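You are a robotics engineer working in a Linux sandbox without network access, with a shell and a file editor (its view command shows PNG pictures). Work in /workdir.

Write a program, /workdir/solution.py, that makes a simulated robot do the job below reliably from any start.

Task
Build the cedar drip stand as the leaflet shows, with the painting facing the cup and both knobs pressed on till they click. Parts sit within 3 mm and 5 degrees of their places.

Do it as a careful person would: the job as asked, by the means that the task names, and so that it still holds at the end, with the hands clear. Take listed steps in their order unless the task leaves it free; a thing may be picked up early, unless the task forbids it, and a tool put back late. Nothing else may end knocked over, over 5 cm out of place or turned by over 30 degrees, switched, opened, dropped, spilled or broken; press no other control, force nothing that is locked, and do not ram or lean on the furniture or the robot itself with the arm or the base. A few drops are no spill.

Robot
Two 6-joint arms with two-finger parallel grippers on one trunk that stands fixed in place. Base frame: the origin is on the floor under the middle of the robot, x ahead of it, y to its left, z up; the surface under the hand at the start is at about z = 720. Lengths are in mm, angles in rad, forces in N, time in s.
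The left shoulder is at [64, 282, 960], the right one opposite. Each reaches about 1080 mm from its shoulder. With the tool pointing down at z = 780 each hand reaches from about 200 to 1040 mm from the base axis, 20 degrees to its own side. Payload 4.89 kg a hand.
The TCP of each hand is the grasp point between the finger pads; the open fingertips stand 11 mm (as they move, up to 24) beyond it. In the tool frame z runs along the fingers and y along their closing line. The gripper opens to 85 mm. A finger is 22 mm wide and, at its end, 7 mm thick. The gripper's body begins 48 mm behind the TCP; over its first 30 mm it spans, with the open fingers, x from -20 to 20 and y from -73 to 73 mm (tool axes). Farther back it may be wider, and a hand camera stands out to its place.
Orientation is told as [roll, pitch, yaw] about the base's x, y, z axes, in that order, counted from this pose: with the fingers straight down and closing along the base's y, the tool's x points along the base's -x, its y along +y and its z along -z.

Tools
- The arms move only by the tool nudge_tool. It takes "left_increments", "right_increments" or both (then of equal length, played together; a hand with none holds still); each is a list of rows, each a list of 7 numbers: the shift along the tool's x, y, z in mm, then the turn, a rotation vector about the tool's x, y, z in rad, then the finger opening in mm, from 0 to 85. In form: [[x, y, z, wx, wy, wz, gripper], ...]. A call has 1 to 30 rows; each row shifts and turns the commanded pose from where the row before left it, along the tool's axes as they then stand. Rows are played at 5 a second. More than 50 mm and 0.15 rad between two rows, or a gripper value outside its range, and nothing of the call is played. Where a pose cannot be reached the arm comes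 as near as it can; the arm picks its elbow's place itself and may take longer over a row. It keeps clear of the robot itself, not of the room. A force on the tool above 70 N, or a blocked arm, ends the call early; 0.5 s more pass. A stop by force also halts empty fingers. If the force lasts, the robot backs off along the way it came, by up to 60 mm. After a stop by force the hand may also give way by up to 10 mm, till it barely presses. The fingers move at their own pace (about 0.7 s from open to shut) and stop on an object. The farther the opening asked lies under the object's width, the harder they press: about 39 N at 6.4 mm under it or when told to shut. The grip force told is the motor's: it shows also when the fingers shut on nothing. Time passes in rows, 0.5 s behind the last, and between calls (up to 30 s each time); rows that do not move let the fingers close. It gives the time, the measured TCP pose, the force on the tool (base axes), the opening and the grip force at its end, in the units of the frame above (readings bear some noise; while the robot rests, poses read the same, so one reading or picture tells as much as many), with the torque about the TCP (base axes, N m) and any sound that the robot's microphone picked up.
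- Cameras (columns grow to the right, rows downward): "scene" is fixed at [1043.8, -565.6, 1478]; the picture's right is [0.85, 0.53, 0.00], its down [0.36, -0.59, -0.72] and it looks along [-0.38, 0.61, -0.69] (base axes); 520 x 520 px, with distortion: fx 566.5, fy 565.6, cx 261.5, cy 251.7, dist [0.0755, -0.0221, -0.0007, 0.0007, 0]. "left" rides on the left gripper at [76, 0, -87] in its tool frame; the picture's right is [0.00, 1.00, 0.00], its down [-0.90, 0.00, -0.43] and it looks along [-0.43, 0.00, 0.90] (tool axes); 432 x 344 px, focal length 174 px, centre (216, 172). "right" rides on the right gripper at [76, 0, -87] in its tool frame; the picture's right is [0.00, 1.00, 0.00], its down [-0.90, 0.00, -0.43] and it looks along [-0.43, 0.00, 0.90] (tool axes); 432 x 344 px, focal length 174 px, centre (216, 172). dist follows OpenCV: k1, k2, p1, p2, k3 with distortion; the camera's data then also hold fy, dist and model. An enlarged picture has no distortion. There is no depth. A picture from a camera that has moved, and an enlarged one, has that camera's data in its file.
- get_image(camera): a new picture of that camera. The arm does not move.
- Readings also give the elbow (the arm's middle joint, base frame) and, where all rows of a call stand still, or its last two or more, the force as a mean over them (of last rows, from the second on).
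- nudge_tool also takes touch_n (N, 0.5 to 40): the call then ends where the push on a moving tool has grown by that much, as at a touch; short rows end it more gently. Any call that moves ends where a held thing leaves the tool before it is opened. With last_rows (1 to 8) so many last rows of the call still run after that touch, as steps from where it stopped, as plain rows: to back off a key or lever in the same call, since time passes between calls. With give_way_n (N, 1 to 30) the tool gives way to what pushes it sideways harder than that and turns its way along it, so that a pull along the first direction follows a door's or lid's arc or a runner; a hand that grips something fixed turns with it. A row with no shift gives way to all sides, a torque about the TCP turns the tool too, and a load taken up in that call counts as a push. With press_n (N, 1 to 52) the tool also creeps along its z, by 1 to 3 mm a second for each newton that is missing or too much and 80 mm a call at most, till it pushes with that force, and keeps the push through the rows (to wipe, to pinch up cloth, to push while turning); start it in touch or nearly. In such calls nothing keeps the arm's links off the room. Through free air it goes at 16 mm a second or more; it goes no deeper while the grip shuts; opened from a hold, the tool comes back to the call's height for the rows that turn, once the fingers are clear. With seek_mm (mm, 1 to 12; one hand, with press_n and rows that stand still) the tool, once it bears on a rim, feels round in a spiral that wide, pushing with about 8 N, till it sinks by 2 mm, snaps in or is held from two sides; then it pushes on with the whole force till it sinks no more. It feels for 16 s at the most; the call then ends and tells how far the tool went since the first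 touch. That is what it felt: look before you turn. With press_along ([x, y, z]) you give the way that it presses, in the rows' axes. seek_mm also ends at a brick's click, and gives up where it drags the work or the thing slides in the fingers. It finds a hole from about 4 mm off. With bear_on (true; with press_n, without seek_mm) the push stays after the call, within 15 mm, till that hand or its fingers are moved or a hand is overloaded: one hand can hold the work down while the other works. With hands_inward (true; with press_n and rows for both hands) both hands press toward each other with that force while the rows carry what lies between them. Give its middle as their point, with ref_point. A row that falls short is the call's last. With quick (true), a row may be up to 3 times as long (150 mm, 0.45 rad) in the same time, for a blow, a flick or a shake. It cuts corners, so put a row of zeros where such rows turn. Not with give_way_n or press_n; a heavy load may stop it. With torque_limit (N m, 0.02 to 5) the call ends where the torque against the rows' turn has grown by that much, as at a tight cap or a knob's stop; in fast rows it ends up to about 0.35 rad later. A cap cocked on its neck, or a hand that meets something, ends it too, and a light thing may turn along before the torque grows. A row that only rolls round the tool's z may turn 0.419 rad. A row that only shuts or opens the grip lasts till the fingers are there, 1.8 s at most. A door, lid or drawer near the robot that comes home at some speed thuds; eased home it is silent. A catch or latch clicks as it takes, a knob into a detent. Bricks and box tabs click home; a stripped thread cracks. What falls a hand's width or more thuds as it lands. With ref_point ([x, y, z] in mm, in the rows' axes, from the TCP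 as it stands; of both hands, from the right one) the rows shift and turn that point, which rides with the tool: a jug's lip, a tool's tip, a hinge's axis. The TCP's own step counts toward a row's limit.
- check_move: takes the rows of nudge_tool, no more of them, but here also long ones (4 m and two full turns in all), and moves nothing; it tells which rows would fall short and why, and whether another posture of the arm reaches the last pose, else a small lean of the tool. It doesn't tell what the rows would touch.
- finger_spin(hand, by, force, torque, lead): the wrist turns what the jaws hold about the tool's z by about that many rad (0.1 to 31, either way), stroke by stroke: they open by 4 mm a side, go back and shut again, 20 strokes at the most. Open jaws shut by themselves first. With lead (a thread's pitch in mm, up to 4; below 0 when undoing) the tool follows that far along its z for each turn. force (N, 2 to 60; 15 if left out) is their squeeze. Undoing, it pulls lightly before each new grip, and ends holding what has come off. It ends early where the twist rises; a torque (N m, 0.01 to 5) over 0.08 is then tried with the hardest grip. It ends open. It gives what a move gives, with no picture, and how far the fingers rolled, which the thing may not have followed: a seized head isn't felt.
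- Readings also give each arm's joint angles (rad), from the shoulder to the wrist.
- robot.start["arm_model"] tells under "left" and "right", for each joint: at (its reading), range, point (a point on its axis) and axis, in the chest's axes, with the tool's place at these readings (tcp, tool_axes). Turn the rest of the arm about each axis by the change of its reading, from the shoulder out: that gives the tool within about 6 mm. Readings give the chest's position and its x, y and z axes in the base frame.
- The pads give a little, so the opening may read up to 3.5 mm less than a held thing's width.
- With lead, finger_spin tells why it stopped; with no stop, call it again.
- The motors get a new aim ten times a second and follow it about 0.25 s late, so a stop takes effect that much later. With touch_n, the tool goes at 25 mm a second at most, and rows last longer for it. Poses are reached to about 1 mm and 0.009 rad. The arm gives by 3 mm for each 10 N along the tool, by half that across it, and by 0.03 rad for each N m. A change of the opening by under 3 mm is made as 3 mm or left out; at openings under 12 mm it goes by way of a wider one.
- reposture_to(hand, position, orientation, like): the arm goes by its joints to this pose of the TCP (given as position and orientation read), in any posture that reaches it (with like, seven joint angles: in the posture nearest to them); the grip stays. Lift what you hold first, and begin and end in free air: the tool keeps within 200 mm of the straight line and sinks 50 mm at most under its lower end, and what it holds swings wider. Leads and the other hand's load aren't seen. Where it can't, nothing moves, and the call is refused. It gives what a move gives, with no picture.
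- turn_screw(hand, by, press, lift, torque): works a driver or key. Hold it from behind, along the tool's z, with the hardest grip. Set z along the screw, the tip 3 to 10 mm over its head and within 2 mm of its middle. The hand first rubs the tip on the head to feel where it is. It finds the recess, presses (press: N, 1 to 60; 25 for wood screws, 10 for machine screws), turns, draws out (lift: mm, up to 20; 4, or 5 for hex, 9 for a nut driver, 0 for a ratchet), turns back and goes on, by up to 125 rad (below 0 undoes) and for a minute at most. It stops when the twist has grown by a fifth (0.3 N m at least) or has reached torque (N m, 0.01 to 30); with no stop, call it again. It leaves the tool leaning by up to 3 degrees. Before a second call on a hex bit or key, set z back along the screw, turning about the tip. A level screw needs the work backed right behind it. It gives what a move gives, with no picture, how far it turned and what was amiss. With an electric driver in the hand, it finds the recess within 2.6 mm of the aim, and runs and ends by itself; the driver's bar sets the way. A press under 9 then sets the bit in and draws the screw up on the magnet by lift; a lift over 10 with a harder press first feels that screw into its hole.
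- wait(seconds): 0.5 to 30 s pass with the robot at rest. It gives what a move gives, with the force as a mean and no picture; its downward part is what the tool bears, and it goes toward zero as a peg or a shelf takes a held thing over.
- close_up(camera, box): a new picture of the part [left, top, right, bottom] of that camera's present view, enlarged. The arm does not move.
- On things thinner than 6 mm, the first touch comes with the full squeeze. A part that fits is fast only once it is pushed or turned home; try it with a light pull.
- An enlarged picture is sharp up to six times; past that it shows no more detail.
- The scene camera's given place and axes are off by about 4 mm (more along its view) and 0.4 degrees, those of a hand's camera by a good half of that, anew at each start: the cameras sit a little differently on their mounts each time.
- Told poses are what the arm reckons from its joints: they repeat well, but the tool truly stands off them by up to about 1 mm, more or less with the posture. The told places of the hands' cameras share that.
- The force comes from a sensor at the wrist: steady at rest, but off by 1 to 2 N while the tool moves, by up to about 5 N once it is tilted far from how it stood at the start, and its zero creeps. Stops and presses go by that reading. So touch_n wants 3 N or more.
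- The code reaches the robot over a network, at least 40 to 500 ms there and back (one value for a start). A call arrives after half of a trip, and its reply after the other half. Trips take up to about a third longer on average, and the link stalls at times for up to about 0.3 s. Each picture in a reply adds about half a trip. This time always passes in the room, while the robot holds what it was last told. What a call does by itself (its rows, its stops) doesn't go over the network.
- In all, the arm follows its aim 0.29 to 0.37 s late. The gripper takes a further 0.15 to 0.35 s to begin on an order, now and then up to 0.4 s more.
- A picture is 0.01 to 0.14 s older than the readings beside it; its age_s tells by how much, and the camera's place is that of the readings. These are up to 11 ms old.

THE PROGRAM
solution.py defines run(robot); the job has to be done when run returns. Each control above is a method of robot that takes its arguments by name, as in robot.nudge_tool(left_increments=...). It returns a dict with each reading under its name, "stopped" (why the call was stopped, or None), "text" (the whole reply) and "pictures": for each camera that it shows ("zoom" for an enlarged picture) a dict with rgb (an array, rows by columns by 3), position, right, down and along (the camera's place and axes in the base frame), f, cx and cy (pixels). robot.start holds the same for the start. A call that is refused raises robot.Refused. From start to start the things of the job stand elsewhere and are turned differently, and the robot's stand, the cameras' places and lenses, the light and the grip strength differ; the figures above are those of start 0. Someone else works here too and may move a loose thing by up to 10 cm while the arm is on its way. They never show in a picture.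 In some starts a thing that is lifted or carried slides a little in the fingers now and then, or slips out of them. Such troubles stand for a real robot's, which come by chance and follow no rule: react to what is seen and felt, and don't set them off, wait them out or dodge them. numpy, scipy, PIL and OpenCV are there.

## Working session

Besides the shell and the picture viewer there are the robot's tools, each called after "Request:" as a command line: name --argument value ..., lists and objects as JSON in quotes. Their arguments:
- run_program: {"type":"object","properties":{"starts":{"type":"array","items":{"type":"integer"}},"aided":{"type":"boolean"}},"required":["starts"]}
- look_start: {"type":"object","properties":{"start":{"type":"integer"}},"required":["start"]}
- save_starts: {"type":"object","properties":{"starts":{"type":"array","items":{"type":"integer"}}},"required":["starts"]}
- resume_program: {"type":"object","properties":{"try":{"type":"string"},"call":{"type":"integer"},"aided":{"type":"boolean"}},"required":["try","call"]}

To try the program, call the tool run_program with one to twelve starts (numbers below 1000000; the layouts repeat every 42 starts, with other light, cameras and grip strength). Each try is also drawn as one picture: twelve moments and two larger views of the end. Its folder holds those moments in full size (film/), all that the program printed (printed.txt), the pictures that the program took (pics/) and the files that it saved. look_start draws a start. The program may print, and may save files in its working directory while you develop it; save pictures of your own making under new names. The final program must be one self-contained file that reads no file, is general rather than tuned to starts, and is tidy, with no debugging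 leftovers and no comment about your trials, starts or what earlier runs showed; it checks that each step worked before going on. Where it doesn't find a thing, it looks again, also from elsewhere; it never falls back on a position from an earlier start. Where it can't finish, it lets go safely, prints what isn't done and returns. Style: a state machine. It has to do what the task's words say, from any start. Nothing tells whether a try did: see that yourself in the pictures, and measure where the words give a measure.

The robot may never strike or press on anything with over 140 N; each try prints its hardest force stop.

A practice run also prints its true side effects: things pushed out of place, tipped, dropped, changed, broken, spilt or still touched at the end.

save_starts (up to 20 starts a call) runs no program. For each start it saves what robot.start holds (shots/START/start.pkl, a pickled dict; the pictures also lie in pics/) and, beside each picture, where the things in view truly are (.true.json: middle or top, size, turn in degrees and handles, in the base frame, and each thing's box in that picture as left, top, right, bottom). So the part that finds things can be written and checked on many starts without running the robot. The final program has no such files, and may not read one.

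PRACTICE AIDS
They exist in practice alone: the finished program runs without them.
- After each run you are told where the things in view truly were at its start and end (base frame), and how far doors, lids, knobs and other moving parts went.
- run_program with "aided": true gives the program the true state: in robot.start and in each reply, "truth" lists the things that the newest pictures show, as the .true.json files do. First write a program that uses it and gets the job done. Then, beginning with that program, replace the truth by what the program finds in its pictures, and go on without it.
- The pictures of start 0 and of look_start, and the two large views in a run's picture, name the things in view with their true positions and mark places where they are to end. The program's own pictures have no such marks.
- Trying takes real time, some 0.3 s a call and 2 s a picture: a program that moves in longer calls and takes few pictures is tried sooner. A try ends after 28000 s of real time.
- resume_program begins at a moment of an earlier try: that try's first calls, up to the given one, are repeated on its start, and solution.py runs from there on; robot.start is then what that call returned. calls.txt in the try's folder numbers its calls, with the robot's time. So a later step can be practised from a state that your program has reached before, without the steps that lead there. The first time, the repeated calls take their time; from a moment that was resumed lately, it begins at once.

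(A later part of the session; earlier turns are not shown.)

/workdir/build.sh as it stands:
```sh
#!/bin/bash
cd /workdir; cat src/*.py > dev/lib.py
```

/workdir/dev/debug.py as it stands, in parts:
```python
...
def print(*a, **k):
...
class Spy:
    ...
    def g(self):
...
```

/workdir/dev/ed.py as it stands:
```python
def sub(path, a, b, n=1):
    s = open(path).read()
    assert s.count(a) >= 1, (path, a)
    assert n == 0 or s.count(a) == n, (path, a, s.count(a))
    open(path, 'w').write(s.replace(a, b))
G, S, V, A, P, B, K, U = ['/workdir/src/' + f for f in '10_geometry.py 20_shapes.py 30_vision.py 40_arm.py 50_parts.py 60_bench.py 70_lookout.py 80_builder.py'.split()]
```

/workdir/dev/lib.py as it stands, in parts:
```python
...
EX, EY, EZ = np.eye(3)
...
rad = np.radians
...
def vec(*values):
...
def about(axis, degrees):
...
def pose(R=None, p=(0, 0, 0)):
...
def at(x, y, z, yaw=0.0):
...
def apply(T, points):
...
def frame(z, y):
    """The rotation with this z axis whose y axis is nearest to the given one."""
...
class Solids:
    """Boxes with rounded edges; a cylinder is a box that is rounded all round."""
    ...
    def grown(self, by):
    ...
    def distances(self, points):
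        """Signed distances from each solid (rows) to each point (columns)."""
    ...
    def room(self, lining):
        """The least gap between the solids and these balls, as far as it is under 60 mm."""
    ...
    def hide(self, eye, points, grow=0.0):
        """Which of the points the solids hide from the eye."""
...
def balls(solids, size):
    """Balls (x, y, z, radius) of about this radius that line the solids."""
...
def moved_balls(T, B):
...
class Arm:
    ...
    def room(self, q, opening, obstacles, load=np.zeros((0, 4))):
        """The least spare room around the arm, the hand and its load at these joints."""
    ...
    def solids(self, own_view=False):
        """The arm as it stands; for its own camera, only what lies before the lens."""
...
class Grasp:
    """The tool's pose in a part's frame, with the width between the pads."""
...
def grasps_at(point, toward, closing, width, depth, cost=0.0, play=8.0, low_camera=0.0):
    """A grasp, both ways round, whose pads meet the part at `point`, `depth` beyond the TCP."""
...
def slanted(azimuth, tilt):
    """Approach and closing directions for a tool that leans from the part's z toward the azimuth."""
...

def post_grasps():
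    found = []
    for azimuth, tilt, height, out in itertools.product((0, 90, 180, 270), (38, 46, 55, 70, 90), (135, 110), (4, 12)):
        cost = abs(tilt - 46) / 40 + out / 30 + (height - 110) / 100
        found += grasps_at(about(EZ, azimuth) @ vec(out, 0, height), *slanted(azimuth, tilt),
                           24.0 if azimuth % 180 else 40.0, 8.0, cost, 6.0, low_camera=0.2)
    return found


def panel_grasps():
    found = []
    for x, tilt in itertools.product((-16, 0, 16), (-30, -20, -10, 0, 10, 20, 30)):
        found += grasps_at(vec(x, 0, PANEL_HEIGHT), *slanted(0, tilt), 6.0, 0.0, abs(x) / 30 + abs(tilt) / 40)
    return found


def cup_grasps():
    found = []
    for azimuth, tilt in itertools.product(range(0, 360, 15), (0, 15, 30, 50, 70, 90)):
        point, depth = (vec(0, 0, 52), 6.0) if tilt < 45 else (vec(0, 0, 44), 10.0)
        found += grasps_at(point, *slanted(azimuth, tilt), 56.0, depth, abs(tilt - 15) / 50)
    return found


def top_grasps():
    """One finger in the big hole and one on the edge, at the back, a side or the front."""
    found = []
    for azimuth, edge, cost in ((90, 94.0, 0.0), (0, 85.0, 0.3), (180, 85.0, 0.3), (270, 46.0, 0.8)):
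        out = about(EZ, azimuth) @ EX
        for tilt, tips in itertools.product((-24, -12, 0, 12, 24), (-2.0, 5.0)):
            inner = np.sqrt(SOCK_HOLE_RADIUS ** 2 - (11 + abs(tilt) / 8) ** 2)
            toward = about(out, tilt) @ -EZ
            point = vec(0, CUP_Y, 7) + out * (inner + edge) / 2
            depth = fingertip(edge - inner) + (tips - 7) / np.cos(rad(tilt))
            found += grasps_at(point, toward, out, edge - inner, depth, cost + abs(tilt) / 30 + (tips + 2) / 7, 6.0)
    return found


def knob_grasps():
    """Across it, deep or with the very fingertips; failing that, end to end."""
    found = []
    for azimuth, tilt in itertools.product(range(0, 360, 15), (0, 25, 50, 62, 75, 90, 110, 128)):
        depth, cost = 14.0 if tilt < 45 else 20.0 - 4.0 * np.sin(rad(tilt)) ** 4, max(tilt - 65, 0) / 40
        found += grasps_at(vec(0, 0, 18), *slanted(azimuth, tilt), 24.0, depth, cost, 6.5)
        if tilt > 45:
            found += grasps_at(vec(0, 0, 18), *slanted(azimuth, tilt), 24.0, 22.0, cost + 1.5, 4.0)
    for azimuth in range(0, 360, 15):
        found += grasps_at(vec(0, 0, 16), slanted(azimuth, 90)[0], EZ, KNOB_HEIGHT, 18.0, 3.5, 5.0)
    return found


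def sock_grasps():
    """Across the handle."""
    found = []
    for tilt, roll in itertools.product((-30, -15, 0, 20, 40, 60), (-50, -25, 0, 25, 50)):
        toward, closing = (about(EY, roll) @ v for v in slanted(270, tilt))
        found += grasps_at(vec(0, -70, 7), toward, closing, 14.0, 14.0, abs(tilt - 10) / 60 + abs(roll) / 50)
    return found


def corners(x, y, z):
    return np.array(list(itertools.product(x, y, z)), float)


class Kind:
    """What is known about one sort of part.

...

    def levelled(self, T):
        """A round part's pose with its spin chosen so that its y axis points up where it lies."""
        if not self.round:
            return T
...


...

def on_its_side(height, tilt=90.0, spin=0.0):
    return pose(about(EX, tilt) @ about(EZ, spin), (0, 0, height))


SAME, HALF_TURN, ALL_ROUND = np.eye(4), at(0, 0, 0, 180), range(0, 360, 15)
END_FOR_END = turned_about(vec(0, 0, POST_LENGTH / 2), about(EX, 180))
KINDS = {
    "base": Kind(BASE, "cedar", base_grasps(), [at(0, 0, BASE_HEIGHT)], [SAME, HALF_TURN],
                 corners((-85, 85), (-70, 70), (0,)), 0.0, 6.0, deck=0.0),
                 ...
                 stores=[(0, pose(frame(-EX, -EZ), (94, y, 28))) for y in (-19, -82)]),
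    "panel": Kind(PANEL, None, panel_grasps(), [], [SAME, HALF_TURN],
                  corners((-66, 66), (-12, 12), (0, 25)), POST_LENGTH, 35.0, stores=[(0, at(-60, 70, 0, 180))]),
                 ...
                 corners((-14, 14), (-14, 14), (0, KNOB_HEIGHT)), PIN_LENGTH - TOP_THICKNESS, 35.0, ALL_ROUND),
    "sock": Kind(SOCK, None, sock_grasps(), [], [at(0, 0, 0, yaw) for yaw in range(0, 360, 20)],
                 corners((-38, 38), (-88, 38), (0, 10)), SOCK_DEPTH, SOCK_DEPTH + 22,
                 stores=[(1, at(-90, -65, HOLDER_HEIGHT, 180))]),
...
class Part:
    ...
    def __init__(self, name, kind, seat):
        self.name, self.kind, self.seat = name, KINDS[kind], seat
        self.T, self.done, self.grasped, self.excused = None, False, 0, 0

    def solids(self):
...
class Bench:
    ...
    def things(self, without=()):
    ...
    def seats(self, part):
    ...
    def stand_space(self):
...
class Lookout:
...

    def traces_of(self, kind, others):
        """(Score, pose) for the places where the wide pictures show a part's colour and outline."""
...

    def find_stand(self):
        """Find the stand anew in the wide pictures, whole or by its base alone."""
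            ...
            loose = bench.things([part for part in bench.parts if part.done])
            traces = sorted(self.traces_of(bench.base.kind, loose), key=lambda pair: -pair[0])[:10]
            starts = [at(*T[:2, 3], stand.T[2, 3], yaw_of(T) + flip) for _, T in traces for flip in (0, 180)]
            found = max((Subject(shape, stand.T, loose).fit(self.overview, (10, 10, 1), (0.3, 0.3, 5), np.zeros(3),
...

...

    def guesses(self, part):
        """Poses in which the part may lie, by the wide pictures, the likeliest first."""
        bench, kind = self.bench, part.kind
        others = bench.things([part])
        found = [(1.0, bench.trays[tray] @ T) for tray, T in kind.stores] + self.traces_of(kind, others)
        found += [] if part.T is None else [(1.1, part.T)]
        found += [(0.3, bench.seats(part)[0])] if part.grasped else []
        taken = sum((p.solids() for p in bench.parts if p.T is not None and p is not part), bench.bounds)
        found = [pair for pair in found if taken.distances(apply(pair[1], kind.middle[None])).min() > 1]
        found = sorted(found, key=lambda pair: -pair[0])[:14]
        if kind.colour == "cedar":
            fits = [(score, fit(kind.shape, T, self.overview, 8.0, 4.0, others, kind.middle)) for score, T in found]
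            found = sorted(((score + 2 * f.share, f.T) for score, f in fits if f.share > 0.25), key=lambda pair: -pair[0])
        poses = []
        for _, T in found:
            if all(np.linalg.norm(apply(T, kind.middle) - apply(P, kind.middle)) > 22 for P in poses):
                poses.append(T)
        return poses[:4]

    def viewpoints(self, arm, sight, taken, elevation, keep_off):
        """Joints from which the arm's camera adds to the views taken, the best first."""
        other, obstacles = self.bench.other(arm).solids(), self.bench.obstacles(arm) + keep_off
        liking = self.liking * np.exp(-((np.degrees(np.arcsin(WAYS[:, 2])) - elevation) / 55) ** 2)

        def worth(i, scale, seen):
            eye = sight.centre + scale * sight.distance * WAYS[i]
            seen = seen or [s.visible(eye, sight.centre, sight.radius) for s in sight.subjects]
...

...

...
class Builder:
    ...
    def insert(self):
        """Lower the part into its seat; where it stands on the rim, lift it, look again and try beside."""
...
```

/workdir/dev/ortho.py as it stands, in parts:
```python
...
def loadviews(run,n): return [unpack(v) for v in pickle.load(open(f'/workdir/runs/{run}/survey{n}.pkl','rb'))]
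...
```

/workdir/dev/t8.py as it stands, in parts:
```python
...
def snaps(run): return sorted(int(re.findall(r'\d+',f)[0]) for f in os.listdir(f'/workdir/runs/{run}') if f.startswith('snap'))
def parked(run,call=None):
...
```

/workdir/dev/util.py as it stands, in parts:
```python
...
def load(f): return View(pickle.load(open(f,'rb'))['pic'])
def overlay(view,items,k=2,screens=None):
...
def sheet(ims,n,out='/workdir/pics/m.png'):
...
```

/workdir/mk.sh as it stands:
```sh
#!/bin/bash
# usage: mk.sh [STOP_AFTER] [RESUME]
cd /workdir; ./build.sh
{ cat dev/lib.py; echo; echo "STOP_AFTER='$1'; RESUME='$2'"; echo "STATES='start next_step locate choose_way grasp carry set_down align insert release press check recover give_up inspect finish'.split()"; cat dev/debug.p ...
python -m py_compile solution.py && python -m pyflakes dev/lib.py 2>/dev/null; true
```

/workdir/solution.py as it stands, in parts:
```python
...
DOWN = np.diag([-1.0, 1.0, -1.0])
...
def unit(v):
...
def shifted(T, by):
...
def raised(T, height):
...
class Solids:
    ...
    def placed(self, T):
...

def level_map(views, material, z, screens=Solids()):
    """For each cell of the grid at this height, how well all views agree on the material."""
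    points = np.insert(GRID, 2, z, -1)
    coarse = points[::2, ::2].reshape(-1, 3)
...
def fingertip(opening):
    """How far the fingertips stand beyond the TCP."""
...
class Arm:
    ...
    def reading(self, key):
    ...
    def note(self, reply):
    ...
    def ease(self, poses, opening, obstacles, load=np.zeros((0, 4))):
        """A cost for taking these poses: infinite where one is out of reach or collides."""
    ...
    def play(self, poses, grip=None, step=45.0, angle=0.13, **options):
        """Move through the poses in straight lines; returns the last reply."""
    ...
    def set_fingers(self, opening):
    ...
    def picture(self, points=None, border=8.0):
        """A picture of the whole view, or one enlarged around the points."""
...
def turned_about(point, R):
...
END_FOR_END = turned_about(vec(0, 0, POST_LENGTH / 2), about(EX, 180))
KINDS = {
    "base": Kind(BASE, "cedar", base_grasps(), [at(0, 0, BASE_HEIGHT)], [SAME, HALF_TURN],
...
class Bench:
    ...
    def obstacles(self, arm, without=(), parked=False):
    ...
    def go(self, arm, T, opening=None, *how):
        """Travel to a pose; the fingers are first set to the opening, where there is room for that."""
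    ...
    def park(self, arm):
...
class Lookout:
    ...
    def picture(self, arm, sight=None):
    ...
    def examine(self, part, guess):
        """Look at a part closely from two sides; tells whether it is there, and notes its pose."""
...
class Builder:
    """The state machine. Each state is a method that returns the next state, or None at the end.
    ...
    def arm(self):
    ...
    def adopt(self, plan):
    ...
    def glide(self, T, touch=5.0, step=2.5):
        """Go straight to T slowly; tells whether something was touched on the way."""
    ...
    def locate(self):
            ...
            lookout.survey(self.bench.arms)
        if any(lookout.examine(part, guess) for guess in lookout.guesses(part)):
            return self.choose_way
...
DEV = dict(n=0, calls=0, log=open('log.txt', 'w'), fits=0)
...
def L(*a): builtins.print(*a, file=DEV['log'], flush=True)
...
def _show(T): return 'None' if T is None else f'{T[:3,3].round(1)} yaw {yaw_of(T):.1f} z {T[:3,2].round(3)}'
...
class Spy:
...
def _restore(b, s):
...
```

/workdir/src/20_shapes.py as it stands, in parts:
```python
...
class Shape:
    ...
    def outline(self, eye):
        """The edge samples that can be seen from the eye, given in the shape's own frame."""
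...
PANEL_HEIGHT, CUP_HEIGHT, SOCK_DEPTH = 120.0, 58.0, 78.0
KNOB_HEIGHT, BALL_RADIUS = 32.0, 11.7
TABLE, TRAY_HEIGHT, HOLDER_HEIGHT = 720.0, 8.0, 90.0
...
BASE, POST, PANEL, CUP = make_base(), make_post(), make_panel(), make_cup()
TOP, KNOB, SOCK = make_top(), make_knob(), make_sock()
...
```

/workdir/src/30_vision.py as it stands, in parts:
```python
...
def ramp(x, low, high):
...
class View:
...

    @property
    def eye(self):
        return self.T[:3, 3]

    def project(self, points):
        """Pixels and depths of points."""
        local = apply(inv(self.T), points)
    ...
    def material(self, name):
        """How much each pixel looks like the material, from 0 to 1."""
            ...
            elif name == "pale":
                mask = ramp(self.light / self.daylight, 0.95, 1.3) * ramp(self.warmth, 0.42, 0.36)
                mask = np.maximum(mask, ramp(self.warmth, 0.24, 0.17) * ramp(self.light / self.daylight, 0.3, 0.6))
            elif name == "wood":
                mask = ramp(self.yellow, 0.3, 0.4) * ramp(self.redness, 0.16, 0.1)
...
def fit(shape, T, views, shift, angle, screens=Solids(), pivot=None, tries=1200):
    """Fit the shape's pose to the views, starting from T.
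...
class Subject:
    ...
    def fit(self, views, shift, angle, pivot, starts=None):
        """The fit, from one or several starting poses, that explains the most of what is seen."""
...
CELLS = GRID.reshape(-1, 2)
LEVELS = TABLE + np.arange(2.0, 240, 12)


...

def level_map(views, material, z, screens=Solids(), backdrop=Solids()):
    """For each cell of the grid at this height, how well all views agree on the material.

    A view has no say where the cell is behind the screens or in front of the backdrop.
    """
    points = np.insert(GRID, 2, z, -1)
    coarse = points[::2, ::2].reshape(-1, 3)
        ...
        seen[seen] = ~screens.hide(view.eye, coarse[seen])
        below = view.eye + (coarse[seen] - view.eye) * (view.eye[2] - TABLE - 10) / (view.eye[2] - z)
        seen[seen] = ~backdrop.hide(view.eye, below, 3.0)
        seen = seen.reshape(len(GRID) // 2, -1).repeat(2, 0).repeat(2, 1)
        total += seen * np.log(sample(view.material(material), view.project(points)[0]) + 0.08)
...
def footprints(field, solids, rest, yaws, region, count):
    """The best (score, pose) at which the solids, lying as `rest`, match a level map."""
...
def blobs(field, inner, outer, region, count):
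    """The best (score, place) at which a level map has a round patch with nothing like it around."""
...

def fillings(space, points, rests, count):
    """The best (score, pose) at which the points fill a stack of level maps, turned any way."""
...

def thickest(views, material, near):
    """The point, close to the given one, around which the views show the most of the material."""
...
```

View /workdir/pics/m.png

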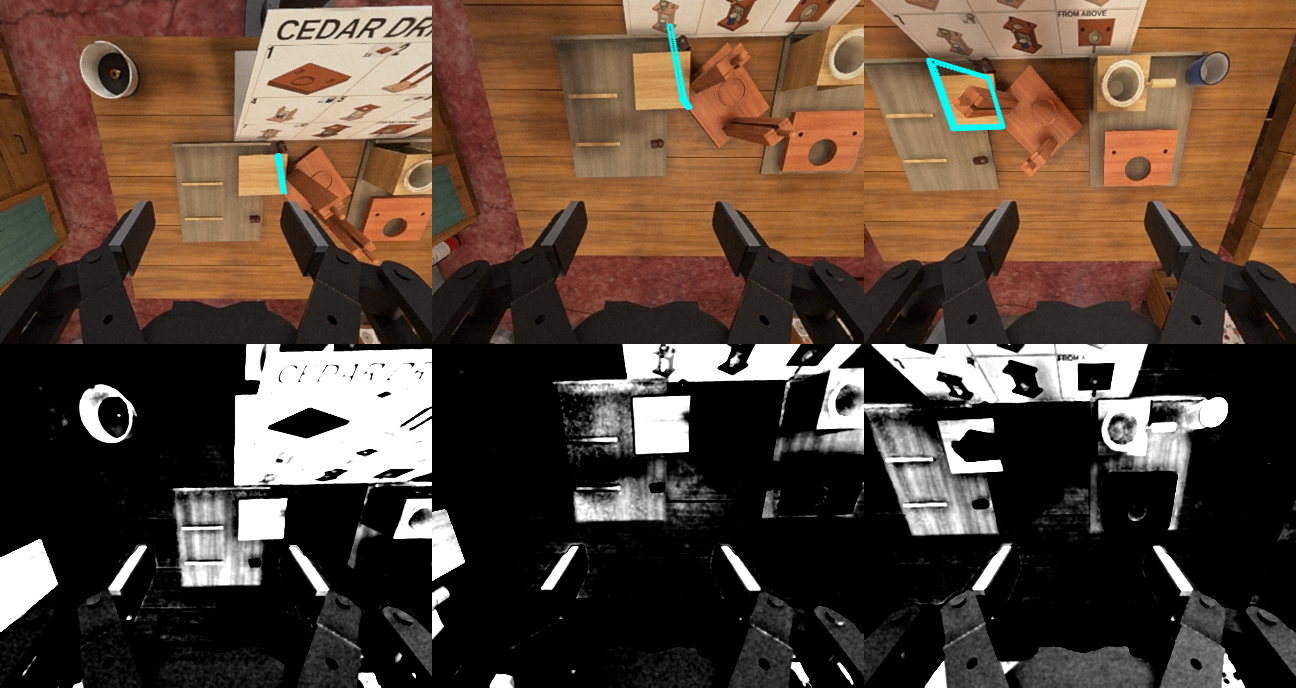

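```bash
cd /workdir/dev && python - <<'E'
from ed import *
s=open(V).read()
a=s.index('def fillings('); b=s.index('def thickest(')
s=s[:a]+s[b:]
s=s.replace('LEVELS = TABLE + np.arange(2.0, 240, 12)\n','')
s=s.replace('''def level_map(views, material, z, screens=Solids(), backdrop=Solids()):
    """For each cell of the grid at this height, how well all views agree on the material.

    A view has no say where the cell is behind the screens or in front of the backdrop.
    """
''','''def level_map(views, material, z, screens=Solids()):
    """For each cell of the grid at this height, how well all views agree on the material."""
''').replace('''        below = view.eye + (coarse[seen] - view.eye) * (view.eye[2] - TABLE - 10) / (view.eye[2] - z)
        seen[seen] = ~backdrop.hide(view.eye, below, 3.0)
''','')
s=s.replace('''                mask = ramp(self.light / self.daylight, 0.95, 1.3) * ramp(self.warmth, 0.42, 0.36)
                mask = np.maximum(mask, ramp(self.warmth, 0.24, 0.17) * ramp(self.light / self.daylight, 0.3, 0.6))
''','''                shine = self.light / np.percentile(self.light[self.material("wood") > 0.3], 60)
                mask = np.maximum(ramp(self.warmth, 0.42, 0.35) * ramp(shine, 0.9, 1.5),
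                                  ramp(self.warmth, 0.24, 0.17) * ramp(shine, 0.3, 0.6))
''').replace('''    @property
    def daylight(self):
        """How bright the bare wood is."""
        return np.percentile(self.light[self.material("wood") > 0.3], 60)

''','')
open(V,'w').write(s)

s=open(P).read()
a=s.index('def post_grasps'); b=s.index('def top_grasps')
s=s[:a]+'''def post_grasps():
    found = []
    for azimuth, tilt, height, out in itertools.product(
            (0, 90, 180, 270), (38, 46, 55, 70, 90, 110, 130), (135, 110, 70, 30), (4, 12)):
        cost = abs(tilt - 46) / 40 + out / 30 + abs(height - 110) / 100 + 2.0 * (height < 100)
        found += grasps_at(about(EZ, azimuth) @ vec(out, 0, height), *slanted(azimuth, tilt),
                           24.0 if azimuth % 180 else 40.0, 8.0, cost, 6.0, low_camera=0.2)
    return found


def panel_grasps():
    found = []
    for x, tilt in itertools.product((-16, 0, 16), (-30, -20, -10, 0, 10, 20, 30)):
        found += grasps_at(vec(x, 0, PANEL_HEIGHT), *slanted(0, tilt), 6.0, 0.0, abs(x) / 30 + abs(tilt) / 40)
    return found


def cup_grasps():
    """Across it near the rim or the foot; failing that, by its wall."""
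    found = []
    for azimuth, tilt in itertools.product(range(0, 360, 15), (0, 15, 30, 50, 70, 90, 110, 130, 155, 180)):
        height, depth = (52, 6.0) if tilt < 45 else (44, 10.0) if tilt < 100 else (14, 10.0)
        found += grasps_at(vec(0, 0, height), *slanted(azimuth, tilt), 50 + height / 8, depth, abs(tilt - 15) / 50)
        if tilt < 45:
            found += grasps_at(about(EZ, azimuth) @ vec(0, 25.6, CUP_HEIGHT), *slanted(azimuth, tilt), 4.5, 6.0, 3.0, 6.0)
    return found


'''+s[b:]
a=s.index('def knob_grasps'); b=s.index('def corners')
s=s[:a]+'''def knob_grasps():
    """Across it, deep or with the very fingertips; failing that, end to end or with the pads' sides."""
    found = []
    for azimuth, tilt in itertools.product(range(0, 360, 15), (0, 25, 50, 62, 75, 90, 110, 128, 155, 180)):
        slant, cost = slanted(azimuth, tilt), max(tilt - 65, 0) / 40
        if 45 < tilt < 135:
            found += grasps_at(vec(0, 0, 18), *slant, 24.0, 20.0 - 4.0 * np.sin(rad(tilt)) ** 4, cost, 6.5)
            found += grasps_at(vec(0, 0, 18), *slant, 24.0, 22.0, cost + 1.5, 4.0)
        else:
            found += grasps_at(vec(0, 0, 18), *slant, 24.0, 14.0, cost, 6.5)
            found += grasps_at(vec(0, 0, 18), *slant, 24.0, 19.0, cost + 1.5, 4.0)
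        if tilt == 90:
            found += grasps_at(vec(0, 0, 16), slant[0], EZ, KNOB_HEIGHT, 18.0, 3.5, 5.0)
    return found + [Grasp(grasp.T @ at(x, 0, 0), grasp.width, grasp.cost + 2.0, 4.0)
                    for grasp in found[::2] + found[1::2] if grasp.cost >= 1.5 for x in (-6, 6)]


def sock_grasps():
    """Across the handle, from any side."""
    found = []
    for tilt, roll, depth in itertools.product((-30, -15, 0, 20, 40, 60), range(-175, 180, 25), (14.0, 20.0)):
        toward, closing = (about(EY, roll) @ v for v in slanted(270, tilt))
        cost = abs(tilt - 10) / 60 + abs(roll) / 50 + (depth - 14) / 6
        found += grasps_at(vec(0, -70, 7), toward, closing, 14.0, depth, cost)
    return found


'''+s[b:]
s=s.replace('''def on_its_side(height, tilt=90.0, spin=0.0):
    return pose(about(EX, tilt) @ about(EZ, spin), (0, 0, height))
''','''def on_its_side(height, tilt=90.0, spin=0.0):
    return pose(about(EX, tilt) @ about(EZ, spin), (0, 0, height))


def resting(up, height):
    """The pose in which this direction of a part points up."""
    return pose(frame(up, EY).T, (0, 0, height))
''')
s=s.replace('''Kind(PANEL, None, panel_grasps(), [], [SAME, HALF_TURN],''','''Kind(PANEL, "pale", panel_grasps(), [on_its_side(3)], [SAME, HALF_TURN],''')
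s=s.replace('''Kind(SOCK, None, sock_grasps(), [], [at(0, 0, 0, yaw) for yaw in range(0, 360, 20)],
''','''Kind(SOCK, "pale", sock_grasps(),
                 [resting((side * 0.87, 0.36, 0.35), 35.4) for side in (1, -1)] + [resting((0, -0.06, -1), 8.3)],
                 [at(0, 0, 0, yaw) for yaw in range(0, 360, 20)],
''')
s=s.replace('''    def levelled(self, T):''','''    def grounded(self, R, floor):
        """The pose with this turn in which it touches the floor, its middle over the origin."""
        lowest = ((self.balls[:, :3] @ R.T)[:, 2] - self.balls[:, 3]).min()
        return pose(R, vec(0, 0, floor - lowest) - R @ self.middle * (1, 1, 0))

    def levelled(self, T):''')
open(P,'w').write(s)

s=open(K).read()
a=s.index('    def traces_of('); b=s.index('    def find_stand(')
s=s[:a]+'''    def spots_of(self, kind, others):
        """(Score, pose) for the places where the wide pictures show a round part's colour and size."""
        found, radius = [], kind.corners[:, 0].max()
        decks = [part for part in self.bench.parts if part.done and part.kind.deck is not None]
        for floor, weight in [(TABLE + 2, 1.0)] + [(part.T[2, 3] + part.kind.deck, 0.6) for part in decks]:
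            field = level_map(self.overview, kind.colour, floor + radius, others.grown(-2))
            region = self.table
            if weight < 1:
                region = self.bench.stand_space().distances(np.insert(CELLS, 2, floor, 1)).reshape(field.shape) < 0
            found += [(weight * score, pose(p=vec(*place, floor + radius) - kind.middle))
                      for score, place in blobs(field, radius, 4 * round(0.36 * radius + 1), region, 12)]
        return found

    def traces_of(self, kind, others, lies, count):
        """(Score, pose) for the places where the wide pictures show a part's colour and outline."""
        found = []
        for T in lies:
            heights = apply(T, kind.corners)[:, 2]
            level = heights.max() - 4 if np.ptp(heights) < 45 else heights.mean()
            field = level_map(self.overview, kind.colour, level, others.grown(-2)) * self.table
            traces = footprints(field, kind.shape.solids, T, range(0, 360, 8), self.table, 40)
            found += [pair for pair in traces if others.room(moved_balls(pair[1], kind.balls[::3])) > -22][:count]
        return found

    def level_traces(self, kind, others):
        lies = [kind.grounded(rest[:3, :3], TABLE + height) for rest in kind.rests for height in (4, 18)]
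        return sorted(self.traces_of(kind, others, lies, 14), key=lambda pair: -pair[0])[:14]

    def leaning_traces(self, kind, others):
        lies = [kind.grounded(about(axis, tilt) @ rest[:3, :3], TABLE + 4)
                for rest in kind.rests for axis in (EX, EY) for tilt in (22, -45, 68)]
        return self.traces_of(kind, others, lies, 4)

'''+s[b:]
s=s.replace('''            traces = sorted(self.traces_of(bench.base.kind, loose), key=lambda pair: -pair[0])[:10]
''','''            traces = self.level_traces(bench.base.kind, loose)
''')
a=s.index('    def guesses('); b=s.index('    def viewpoints(')
s=s[:a]+'''    def guesses(self, part):
        """Poses in which the part may lie, by the wide pictures, the likeliest first."""
        bench, kind = self.bench, part.kind
        others = bench.things([part])
        taken = sum((p.solids() for p in bench.parts if p.T is not None and p is not part), bench.bounds)

        def rated(found):
            found = [pair for pair in found if taken.distances(apply(pair[1], kind.middle[None])).min() > 1]
            if kind.round:
                return found
            fits = [(score, fit(kind.shape, T, self.overview, 8.0, 6.0, others, kind.middle)) for score, T in found]
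            return [(score / 2 + 2 * f.share, f.T) for score, f in fits if f.share > 0.25]

        found = [(1.0, bench.trays[tray] @ T) for tray, T in kind.stores]
        found += [] if part.T is None else [(1.1, part.T)]
        found += [(0.3, bench.seats(part)[0])] if part.grasped else []
        found = rated(found + (self.spots_of(kind, others) if kind.round else self.level_traces(kind, others)))
        if part.missed and not kind.round:
            found += rated(self.leaning_traces(kind, others))
        poses = []
        for _, T in sorted(found, key=lambda pair: -pair[0]):
            if all(np.linalg.norm(apply(T, kind.middle) - apply(P, kind.middle)) > 22 for P in poses):
                poses.append(T)
        return poses[:4]

'''+s[b:]
open(K,'w').write(s)
sub(P,'self.T, self.done, self.grasped, self.excused = None, False, 0, 0','self.T, self.done, self.missed, self.grasped, self.excused = None, False, False, 0, 0')
E
cd .. && ./build.sh && cd dev && cat > h1.py <<'E'
from t8 import *
import sys
def test(run,snap,n,idx,missed=True):
    b=parked(run,snap); be=b.bench; b.lookout.overview=vs=loadviews(run,n)
    part=be.parts[idx]; part.T=None; part.missed=missed; kind=part.kind
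    t=time.time(); g=b.lookout.guesses(part); print(run,part.name,f'{time.time()-t:.1f}s')
    for T in g:
        q=fit(kind.shape,T,vs,1.,1.,be.things([part]),kind.middle,tries=0); print('  ',apply(T,kind.middle),T[2,:3],round(q.share,2),q.count)
    return [overlay(v,[(kind.shape,T) for T in g[:1]],1) for v in vs]
if __name__=='__main__':
    ims=test('018_start13',snaps('018_start13')[-1],4,3)[3:]
    print(snaps('009_start13'))
    ims+=test('009_start13',snaps('009_start13')[-1],2,1)[3:]
    for i in (0,1,3,5,8): test('018_start6',snaps('018_start6')[0],1,i,False)
    sheet(ims,3)
E
python h1.py
```

```text
018_start13 panel 12.1s
   [ 615.89 -256.94  743.75] [-0.    1.   -0.01] 0.95 785
   [ 506.99 -187.67  775.89] [-0.94  0.33 -0.01] 0.49 837
   [392.   108.84 785.33] [-0.06  0.34 -0.94] 0.32 337
   [ 614.41 -220.9   743.83] [ 0.01  1.   -0.01] 0.41 790
[24, 41, 66, 98, 149, 205]
009_start13 first post 12.5s
   [ 568.22 -143.96  749.36] [-0.38  0.92 -0.01] 0.64 331
   [ 567.68 -120.62  736.16] [ 0.42  0.91 -0.06] 0.42 240
   [ 566.55 -112.32  759.27] [0.01 1.   0.04] 0.35 365
   [ 691.82 -148.2   741.24] [ 0.8   0.6  -0.03] 0.31 791
018_start6 base 6.2s
   [855.91  27.98 731.81] [-0.01 -0.01  1.  ] 0.74 2266
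   [870.29 268.38 745.19] [ 0.   -0.01  1.  ] 0.5 1911
018_start6 first post 7.0s
   [ 795.75 -238.54  756.38] [-0.02 -1.    0.  ] 0.61 1741
   [1170.64 -209.54  769.15] [-0.04  1.    0.  ] 0.26 290
018_start6 panel 3.6s
   [ 727.78 -147.45  788.15] [ 0. -0.  1.] 0.66 1109
   [700.31 332.43 723.6 ] [-0.    1.   -0.02] 0.74 261
   [700.47 316.38 745.36] [-0.01  1.    0.02] 0.45 628
   [750.14 331.32 732.24] [-0.    0.99  0.13] 0.34 531
018_start6 top board 5.0s
   [870.4  268.23 746.03] [ 0. -0.  1.] 0.79 1690
   [855.78  28.02 732.54] [-0.   -0.01  1.  ] 0.66 1948
   [885.52 252.06 743.84] [-0.    0.03  1.  ] 0.42 1559
   [886.45 283.38 744.04] [0.01 0.03 1.  ] 0.37 1475
018_start6 sock 7.2s
   [709.64 232.77 785.82] [-0.02  0.01  1.  ] 0.77 1045
   [ 555.24 -141.01  741.54] [-0.9   0.36  0.22] 0.42 291
   [ 605.03 -183.84  726.02] [0.87 0.39 0.28] 0.36 547
   [601.22 204.03 737.02] [-0.88  0.39  0.28] 0.34 593
```

View /workdir/pics/m.png

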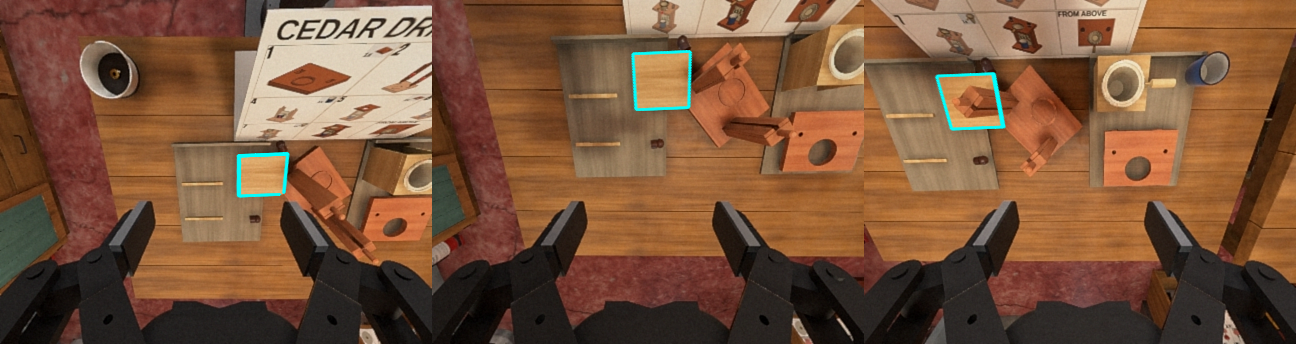

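```bash
cd /workdir/dev && python - <<'E'
from ed import *
s=open(K).read()
a=s.index('    def guesses('); b=s.index('    def viewpoints(')
s=s[:a]+'''    def guesses(self, part, thorough=False):
        """Poses in which the part may lie, by the wide pictures, the likeliest first."""
        bench, kind = self.bench, part.kind
        others = bench.things([part])
        taken = sum((p.solids() for p in bench.parts if p.T is not None and p is not part), bench.bounds)

        def rated(found):
            found = [pair for pair in found if taken.distances(apply(pair[1], kind.middle[None])).min() > 1]
            if kind.round:
                return found
            fits = [(score, fit(kind.shape, T, self.overview, 8.0, 6.0, others, kind.middle)) for score, T in found]
            return [(score / 4 + f.share * ramp(f.count, -400, 500), f.T) for score, f in fits if f.share > 0.25]

        found = [(0.8, bench.trays[tray] @ T) for tray, T in kind.stores]
        found += [] if part.T is None else [(1.0, part.T)]
        found = rated(found + [(0.3, bench.seats(part)[0])] * bool(part.grasped))
        if kind.round:
            found += rated(self.spots_of(kind, others))
        for traces in () if kind.round else (self.level_traces, self.leaning_traces):
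            if thorough or all(score < 0.7 for score, _ in found):
                found += rated(traces(kind, others))
        poses = []
        for _, T in sorted(found, key=lambda pair: -pair[0]):
            if all(np.linalg.norm(apply(T, kind.middle) - apply(P, kind.middle)) > 22 for P in poses):
                poses.append(T)
        return poses[:4]

'''+s[b:]
open(K,'w').write(s)
sub(P,'self.T, self.done, self.missed, self.grasped, self.excused = None, False, False, 0, 0','self.T, self.done, self.grasped, self.excused = None, False, 0, 0')
sub(U,'lookout.guesses(part))','lookout.guesses(part, thorough=True))')
sub(P,'''[on_its_side(3)], [SAME, HALF_TURN],''','''[on_its_side(3)], QUARTER_TURNS[:2] + [T @ HALF_TURN for T in QUARTER_TURNS[:2]],''')
sub(P,'''KINDS = {''','''QUARTER_TURNS = [turned_about(vec(0, 0, PANEL_HEIGHT / 2), about(EY, angle)) for angle in range(0, 360, 90)]
KINDS = {''')
E
cat > exp4.py <<'E'

def steps(b, state, until):
    while state is not None and state.__func__ is not until.__func__: state = state()
def lay(b, spot, yaw, face):
    be = b.bench; part = b.part = be.parts[3]
    steps(b, b.locate, b.choose_way)
    picks = list(be.picks(part, part.T))
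    goals = [at(*spot, yaw + d) @ pose(about(EX, face * 58), (0, 0, 3)) for d in (0, 180, 90, 270)]
    for g in goals:
        plan = be.plan(part, picks, [g], False)
        if plan: break
    plan.final = False; b.adopt(plan); L('lay', plan.arm.name, _show(plan.goal))
    steps(b, b.grasp, b.next_step)
    part.T = None; b.lookout.fresh = False
    steps(b, b.locate, b.choose_way); L('flat at', _show(part.T), apply(part.T, part.kind.middle))
def experiment(b):
    be = b.bench; part = be.parts[3]; r = be.arms[1]
    spot = be.middle[:3, 3] + (-10, -470, 0); spot[2] = TABLE
    lay(b, spot, 0, -1)
    T = part.T; c = apply(T, part.kind.middle); n = T[:3, 1] * np.sign(T[2, 1])
    # corner pinch
    best = None
    for sx, sz, s in itertools.product((1, -1), (1, -1), (1, -1)):
        d = unit(T[:3, 0] * sx + T[:3, 2] * sz); corner = apply(T, (55 * sx, 0, 60 + 60 * sz))
        R = frame(-EZ, s * np.cross(EZ, d)); p = corner - d * 9.0; p[2] = TABLE + 1.2 + fingertip(38)
        G = pose(R, p); cost = r.ease([G, raised(G, 55)], 56, be.obstacles(r, [part]) .placed(at(0, 0, -3)))
        if best is None or cost < best[0]: best = cost, G
    G = best[1]; L('pinch', best[0], _show(G))
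    be.park(be.arms[0]); be.go(r, raised(G, 55), 54)
    b.plan.arm = r
    b.glide(raised(G, -10), 3.0); floor = r.T[2, 3] - fingertip(54); L('floor', floor)
    r.play([raised(r.aim, floor + 1.8 + fingertip(38) - r.aim[2, 3])])
    for w in (44, 38, 32, 26):
        r.set_fingers(w); L('asked', w, 'opening', r.opening, 'force', r.reading('finger_force')); r.picture()
        if r.opening > w + 5: break
    r.play([raised(r.aim, 40)], step=8.); L('lifted', r.opening, r.reading('finger_force')); r.picture()
    r.robot.wait(seconds=3); r.picture(); r.play([r.aim]); L('later', r.opening)
    b.glide(raised(r.aim, -42), 3.); r.set_fingers(54); r.play([raised(r.aim, 55)])
    # friction of the fingertips on the table
    P = pose(DOWN, be.middle[:3, 3] + (190, -440, 0)); P[2, 3] = TABLE + 24.4
    be.go(r, raised(P, 50), 0.); b.glide(raised(P, -10), 4.)
    for f in (8., 8., 16.):
        r.play([shifted(r.aim, (-20, 0, 0))], step=1., press_n=f); L('slide', f, r.reading('ft_force'))
    r.play([raised(r.aim, 50)])
    # drag the panel
    part.T = None; b.lookout.fresh = False; steps(b, b.locate, b.choose_way); c = apply(part.T, part.kind.middle); L('now at', c)
    P = pose(DOWN, c + (0, 0, 3 + fingertip(50)))
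    be.go(r, raised(P, 50), 50.); b.glide(raised(P, -10), 4.)
    r.play([shifted(r.aim, (40, 0, 0))], step=3., press_n=5.); L('drag', r.reading('ft_force'))
    r.play([r.aim @ at(0, 0, 0, 40)], angle=.05, press_n=5.); L('turn', r.reading('ft_force'))
    r.play([raised(r.aim, 50)]); r.picture()
    b.lookout.examine(part, shifted(part.T, (40, 0, 0)) @ turned_about(part.kind.middle, about(EY, 40 * -np.sign(part.T[2, 1])))); L('after drag', _show(part.T), None if part.T is None else apply(part.T, part.kind.middle))
def run(robot):
    spy = Spy(robot); s = pickle.load(open(RESUME, 'rb')); spy.start = s['start']; DEV['calls'] = s['calls']
    b = Builder(spy); b.bench.arms[0].note(robot.wait(seconds=0.5)); DEV['calls'] += 1; _restore(b, s)
    try: experiment(b)
    except Exception: L(traceback.format_exc()); print(traceback.format_exc()[-600:])
E
cd .. && ls runs/018_start6 | grep snap | sort -V | head -2; ./mk.sh "" /workdir/runs/018_start6/snap24.pkl && cat dev/exp4.py >> solution.py; cd dev; python names.py; python - <<'E'
from t8 import *
be=parked('018_start6').bench; print(be.middle[:3,3]); print(be.fixtures.poses[-1][:3,3]); [print(p.name,p.T[:3,3]) for p in be.parts]
E
```

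```text
snap24.pkl
snap43.pkl
undefined set()
unused []
self attrs undefined {'ROW', 'sort', 'append'}
unused consts []
long [658, 755, 1064, 1171, 1261, 1270, 1346, 1953, 2157, 2204]
[792.1   24.88 720.  ]
[ 485.79 -445.55  745.22]
base [855.84  28.04 739.84]
first post [ 879.97 -240.88  756.14]
second post [ 878.33 -304.29  755.95]
panel [ 727.31 -148.57  728.  ]
cup [724. 504. 721.]
top board [870.42 268.25 739.02]
first knob [ 848.   -164.    716.83]
second knob [676.   -80.   716.83]
sock [707.26 207.46 818.  ]
```

```bash
cd /workdir && sed -i 's/(-10, -470, 0); spot\[2\] = TABLE/(8, -450, 0); spot[2] = TABLE/; s/lay(b, spot, 0, -1)/lay(b, spot, 90, -1)/; s/(190, -440, 0)/(120, -430, 0)/' dev/exp4.py && ./mk.sh "" /workdir/runs/018_start6/snap24.pkl && cat dev/exp4.py >> solution.py
```

```text
(no output)
```

Request:
resume_program --try "018_start6" --call 24 --aided true

```text
start 6: the program ran to its end; ended at 327 s after 101 calls; force stops 0; side effects: none; picture: runs/019_start6/film.png
truly, at the start (base frame, mm): cedar stand base middle [856.0, 29.0, 732.0], turned 90.0 degrees; grooved post middle [794.0, -301.0, 756.0], turned 88.0 degrees; grooved post middle [796.0, -238.0, 756.0], turned 88.0 degrees; painted panel middle [728.0, -147.0, 788.0], turned 178.0 degrees; little blue cup middle [726.0, 504.0, 749.0], turned -127.0 degrees; cedar top board middle [870.0, 269.0, 747.0], turned 88.0 degrees; new coffee sock middle [709.0, 234.0, 786.0], turned 178.0 degrees; dark knob middle [845.0, -161.0, 740.0], turned 8.0 degrees; dark knob middle [680.0, -77.0, 732.0], turned 77.0 degrees; sock board middle [800.0, 271.0, 769.0], turned 88.0 degrees; drip stand leaflet middle [542.0, 33.0, 853.0], turned 88.0 degrees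; post board middle [786.0, -219.0, 735.0], turned 88.0 degrees
truly, at the end (base frame, mm): cedar stand base middle [856.0, 29.0, 732.0], turned 90.0 degrees; grooved post middle [794.0, -301.0, 756.0], turned 88.0 degrees; grooved post middle [796.0, -238.0, 756.0], turned 88.0 degrees; painted panel middle [845.0, -486.0, 723.0], turned 176.0 degrees; little blue cup middle [726.0, 504.0, 749.0], turned -127.0 degrees; cedar top board middle [870.0, 269.0, 747.0], turned 88.0 degrees; new coffee sock middle [709.0, 234.0, 786.0], turned 178.0 degrees; dark knob middle [846.0, -165.0, 740.0], turned -64.0 degrees; dark knob middle [680.0, -77.0, 732.0], turned 77.0 degrees; mailer left inner wall middle [855.0, -451.0, 507.0], turned to 0.0 degrees (shut 90.0, open 0.0); white collecting cup middle [485.0, -445.0, 745.0], turned 90.0 degrees; post board middle [786.0, -219.0, 735.0], turned 88.0 degrees
truly, parts that move: mailer left inner wall turns from 90 (shut) to 0 (open) degrees: 0 at the start, 0 to 0 on the way, 0 at the end
```

```bash
cd /workdir && grep -v "fit#" runs/019_start6/log.txt | sed 's/ stopped in row \([0-9]*\).*/ STOP\1/; s/  */ /g' | cut -c1-170 | tail -90
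```

```text
 31 t=60.4 nudge r n=1 p=[ 795.9 -246.4 883.4] F=[0.2 0.1 2.5] o=21.9 
 32 t=67.3 nudge r n=30 p=[ 737.9 -160.8 906.9] F=[ 0.3 -0.1 0.8] o=21.9 
 33 t=69.6 nudge r n=7 p=[ 728.8 -147.8 902.3] F=[-0.3 -0.8 0. ] o=21.9 
 35 t=73.8 nudge r n=14 {'touch_n': 5.0} p=[ 728.6 -147.8 847.3] F=[-0.2 0.1 0.9] o=21.9 
 36 t=75.5 nudge r n=1 p=[ 728.6 -147.8 847.5] F=[-0.5 0.1 1.2] o=5.9 
 37 t=77.0 nudge r n=3 p=[ 728.3 -147.2 882.5] F=[-0.9 -0.2 0. ] o=5.9 
== carry [panel] call 38 cpu 3
 39 t=84.7 nudge r n=30 p=[ 736.8 -327.8 979.7] F=[-0.4 0.9 1.4] o=5.9 
 40 t=90.9 nudge r n=26 p=[ 800.8 -526.5 822.1] F=[-0.4 2.4 2.8] o=5.9 
== set_down [panel] call 40 cpu 3
 42 t=92.7 nudge r n=1 {'touch_n': 5.0} p=[ 798.6 -527.9 822. ] F=[0.2 2. 3.1] o=5.9 
 43 t=97.1 nudge r n=17 {'touch_n': 4.0} p=[ 798.1 -527. 785.7] F=[-0.7 2.1 4.4] o=5.9 STOP17
== release [panel] call 43 cpu 3
 44 t=98.6 nudge r n=1 p=[ 798. -527. 785.6] F=[-0.9 1.9 4. ] o=21.9 
 45 t=100.5 nudge r n=5 p=[ 795.7 -573.4 814.6] F=[-0.9 2.4 3.5] o=21.9 
== locate [panel] call 45 cpu 3
 46 t=101.6 nudge l n=1 p=[ 450. 525.5 1190.1] F=[1. 0.6 0.1] o=85.3 
 47 t=107.7 nudge r n=26 p=[ 450.2 -523.9 1189.7] F=[-0.9 -0.5 0.6] o=21.9 
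 48 t=110.0 nudge r n=1 p=[ 450.1 -523.5 1189.8] F=[-0.6 0. 0.6] o=85.3 
 49 t=112.3 nudge l n=7 p=[ 570.4 419.6 1075.2] F=[ 0.6 -0.5 -0.2] o=85.3 
 51 t=116.8 nudge l n=16 p=[ 799.7 329.5 1074.9] F=[0.5 0.8 0.3] o=85.3 
 53 t=119.7 nudge l n=8 p=[ 739.3 60.3 1074.9] F=[ 0.5 0. -0.1] o=85.3 
 55 t=125.0 nudge l n=20 p=[ 450.4 525.8 1188.7] F=[0.5 0.4 0.9] o=85.3 
 56 t=127.3 nudge r n=7 p=[ 569.8 -418.8 1074.4] F=[-0.5 -1.1 0.8] o=85.3 
 58 t=131.8 nudge r n=16 p=[ 799.9 -329.4 1075.1] F=[ 0.1 -0.9 0.8] o=85.3 
 60 t=134.8 nudge r n=8 p=[ 739.6 -59.9 1075.4] F=[-0.4 0.2 1.3] o=85.3 
 62 t=140.2 nudge r n=20 p=[ 449.9 -525.2 1189.9] F=[ 0.2 -0.3 0.8] o=85.3 
 63 t=157.9 nudge r n=16 p=[ 731.6 -483. 862.2] F=[-1.5 0.9 0.7] o=85.3 
 65 t=162.6 nudge r n=16 p=[ 802.2 -380.8 831.7] F=[-0.4 -0.6 -1.7] o=85.3 
 at [ 803.4 -430.2 722.9] yaw 176.3 z [-0.07 -1. -0. ]
flat at [ 803.4 -430.2 722.9] yaw 176.3 z [-0.07 -1. -0. ] [ 799.51 -490.04 722.78]
pinch 0.3553030303030293 [ 747.5 -540.4 744.3] yaw 41.3 z [-0. -0. -1.]
 67 t=165.3 nudge r n=1 p=[ 802.2 -380.9 831.8] F=[-0.4 -0.8 -1.8] o=54.3 
 68 t=172.3 nudge r n=30 p=[ 754.9 -524.5 799. ] F=[-0.4 -0.6 0.7] o=54.3 
 69 t=174.0 nudge r n=4 p=[ 747.4 -540.5 799.8] F=[-0.1 0.3 0.4] o=54.3 
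 70 t=180.1 nudge r n=27 {'touch_n': 3.0} p=[ 748.1 -540.8 739.7] F=[-1.2 -0.4 1.1] o=54.3 STOP27
floor 719.2818181818183
 71 t=181.2 nudge r n=1 p=[ 747.5 -541.4 744.4] F=[-0.7 -1.1 0. ] o=54.3 
 72 t=182.7 nudge r n=1 p=[ 747.6 -541.2 744.6] F=[-0.6 -1. -0.2] o=44.3 
asked 44 opening 44.3 force 0.0
 74 t=185.0 nudge r n=1 p=[ 747.6 -541.2 744.6] F=[-0.8 -1. -0.1] o=38.3 
asked 38 opening 38.3 force 0.1
 76 t=187.5 nudge r n=1 p=[ 747.6 -541.2 744.5] F=[-0.7 -0.9 0. ] o=32.4 
asked 32 opening 32.4 force 0.1
 78 t=193.7 nudge r n=1 p=[ 747.6 -541.2 744.6] F=[-0.7 -0.8 -0.4] o=26.5 
asked 26 opening 26.5 force 0.1
 80 t=196.0 nudge r n=5 p=[ 747.2 -541. 784.2] F=[-0.3 -0.5 -0.1] o=26.5 
lifted 26.5 0.1
 82 t=200.1 wait r n=0 {'seconds': 3} p=[ 747.4 -541. 784.1] F=[-0.4 -0.5 -0.1] o=26.5 
 84 t=201.5 nudge r n=1 p=[ 747.4 -541. 784.1] F=[-0.1 -0.5 -0.2] o=26.5 
later 26.5
 85 t=206.0 nudge r n=17 {'touch_n': 3.0} p=[ 747.4 -540.7 743.5] F=[-0.6 -0.2 1.1] o=26.5 STOP17
 86 t=207.7 nudge r n=1 p=[ 747.4 -540.7 743.6] F=[-0.5 -0.1 0.9] o=54.3 
 87 t=209.0 nudge r n=2 p=[ 747.3 -540.7 798.2] F=[-0.8 -0.8 -0.4] o=54.3 
 88 t=210.9 nudge r n=1 p=[ 747.5 -540.6 798.2] F=[-0.2 -1. -0.2] o=0.0 
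 89 t=215.6 nudge r n=19 p=[ 912.1 -405.5 795. ] F=[-0.7 -1.2 0.4] o=0.0 
 90 t=221.2 nudge r n=25 {'touch_n': 4.0} p=[ 912. -405.7 743.4] F=[-1.1 -0.6 1. ] o=0.0 STOP24
 91 t=226.2 nudge r n=20 {'press_n': 8.0} p=[ 894.7 -405.5 743.9] F=[ 4.7 -0.1 7.7] o=0.0 
slide 8.0 [4.7, -0.1, 7.7]
 92 t=231.1 nudge r n=20 {'press_n': 8.0} p=[ 875. -405.3 743.6] F=[ 4. -0.5 7.6] o=0.0 
slide 8.0 [4.0, -0.5, 7.6]
 93 t=235.9 nudge r n=20 {'press_n': 16.0} p=[ 856.6 -405.4 743.5] F=[ 9.4 0. 16.1] o=0.0 
slide 16.0 [9.4, 0.0, 16.1]
 94 t=237.2 nudge r n=2 p=[ 852.6 -405.4 783.9] F=[-0.9 -1. 0.2] o=0.0 
== locate [panel] call 94 cpu 19
 95 t=238.3 nudge l n=1 p=[ 450.6 525.5 1188.7] F=[0. 0.4 0.5] o=85.3 
 96 t=244.1 nudge r n=24 p=[ 451.1 -526.2 1187.4] F=[ 0.2 -0.3 0.4] o=0.0 
 97 t=246.1 nudge r n=1 p=[ 451.4 -526.1 1187.5] F=[ 0. -0.3 0.2] o=85.3 
 98 t=248.4 nudge l n=7 p=[ 570.1 419.3 1074.4] F=[ 0.8 -0.1 0.2] o=85.3 
 100 t=252.9 nudge l n=16 p=[ 799.5 329.5 1074.5] F=[ 0.4 -0.5 1.1] o=85.3 
 102 t=255.8 nudge l n=8 p=[ 739.8 60.4 1074.7] F=[ 1.1 -0.1 0.5] o=85.3 
 104 t=261.1 nudge l n=20 p=[ 450.3 526. 1189. ] F=[-0.2 -0.4 0.5] o=85.3 
 105 t=263.4 nudge r n=7 p=[ 570.5 -420.1 1072.7] F=[-0.6 -0.3 0.8] o=85.3 
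 107 t=267.9 nudge r n=16 p=[ 799.8 -330.2 1072.9] F=[-0.3 -0.8 0. ] o=85.3 
 109 t=270.8 nudge r n=8 p=[ 740. -59.8 1073.6] F=[-0.1 -0.3 0.4] o=85.3 
 111 t=276.4 nudge r n=21 p=[ 450.5 -525.6 1188.5] F=[-0.6 -0.2 0.2] o=85.3 
 112 t=293.5 nudge r n=16 p=[ 737.8 -478.7 861.6] F=[-1.1 0.9 0.3] o=85.3 
 114 t=298.3 nudge r n=16 p=[ 808.2 -375.8 829.7] F=[-0.6 -1.1 -1.4] o=85.3 
 at [ 800.8 -545.5 723.1] yaw -3.8 z [0.07 1. 0. ]
now at [ 804.79 -485.62 723.16]
 116 t=300.9 nudge r n=1 p=[ 808.3 -376.1 830.2] F=[-0.4 -1. -1.4] o=50.5 
 117 t=307.3 nudge r n=27 p=[ 805.2 -486.2 796.9] F=[-0.6 -1.2 -0.3] o=50.5 
 118 t=312.5 nudge r n=24 {'touch_n': 4.0} p=[ 805. -485.8 746.5] F=[-0.9 -0.4 1.6] o=50.5 STOP22
 119 t=316.2 nudge r n=14 {'press_n': 5.0} p=[ 845.7 -486.1 746.3] F=[-3. -1.5 3.7] o=50.5 
drag [-3.0, -1.5, 3.7]
 120 t=319.9 nudge r n=14 {'press_n': 5.0} p=[ 846.3 -486. 746.5] F=[-1.2 -0.7 5.5] o=50.5 
turn [-1.2, -0.7, 5.5]
 121 t=321.2 nudge r n=2 p=[ 845.7 -485.7 794.2] F=[-0.2 -0.5 0.3] o=50.5 
 124 t=326.8 nudge r n=17 p=[ 837.4 -623.5 786.8] F=[-0.4 1.5 3.6] o=50.5 
after drag None None
```

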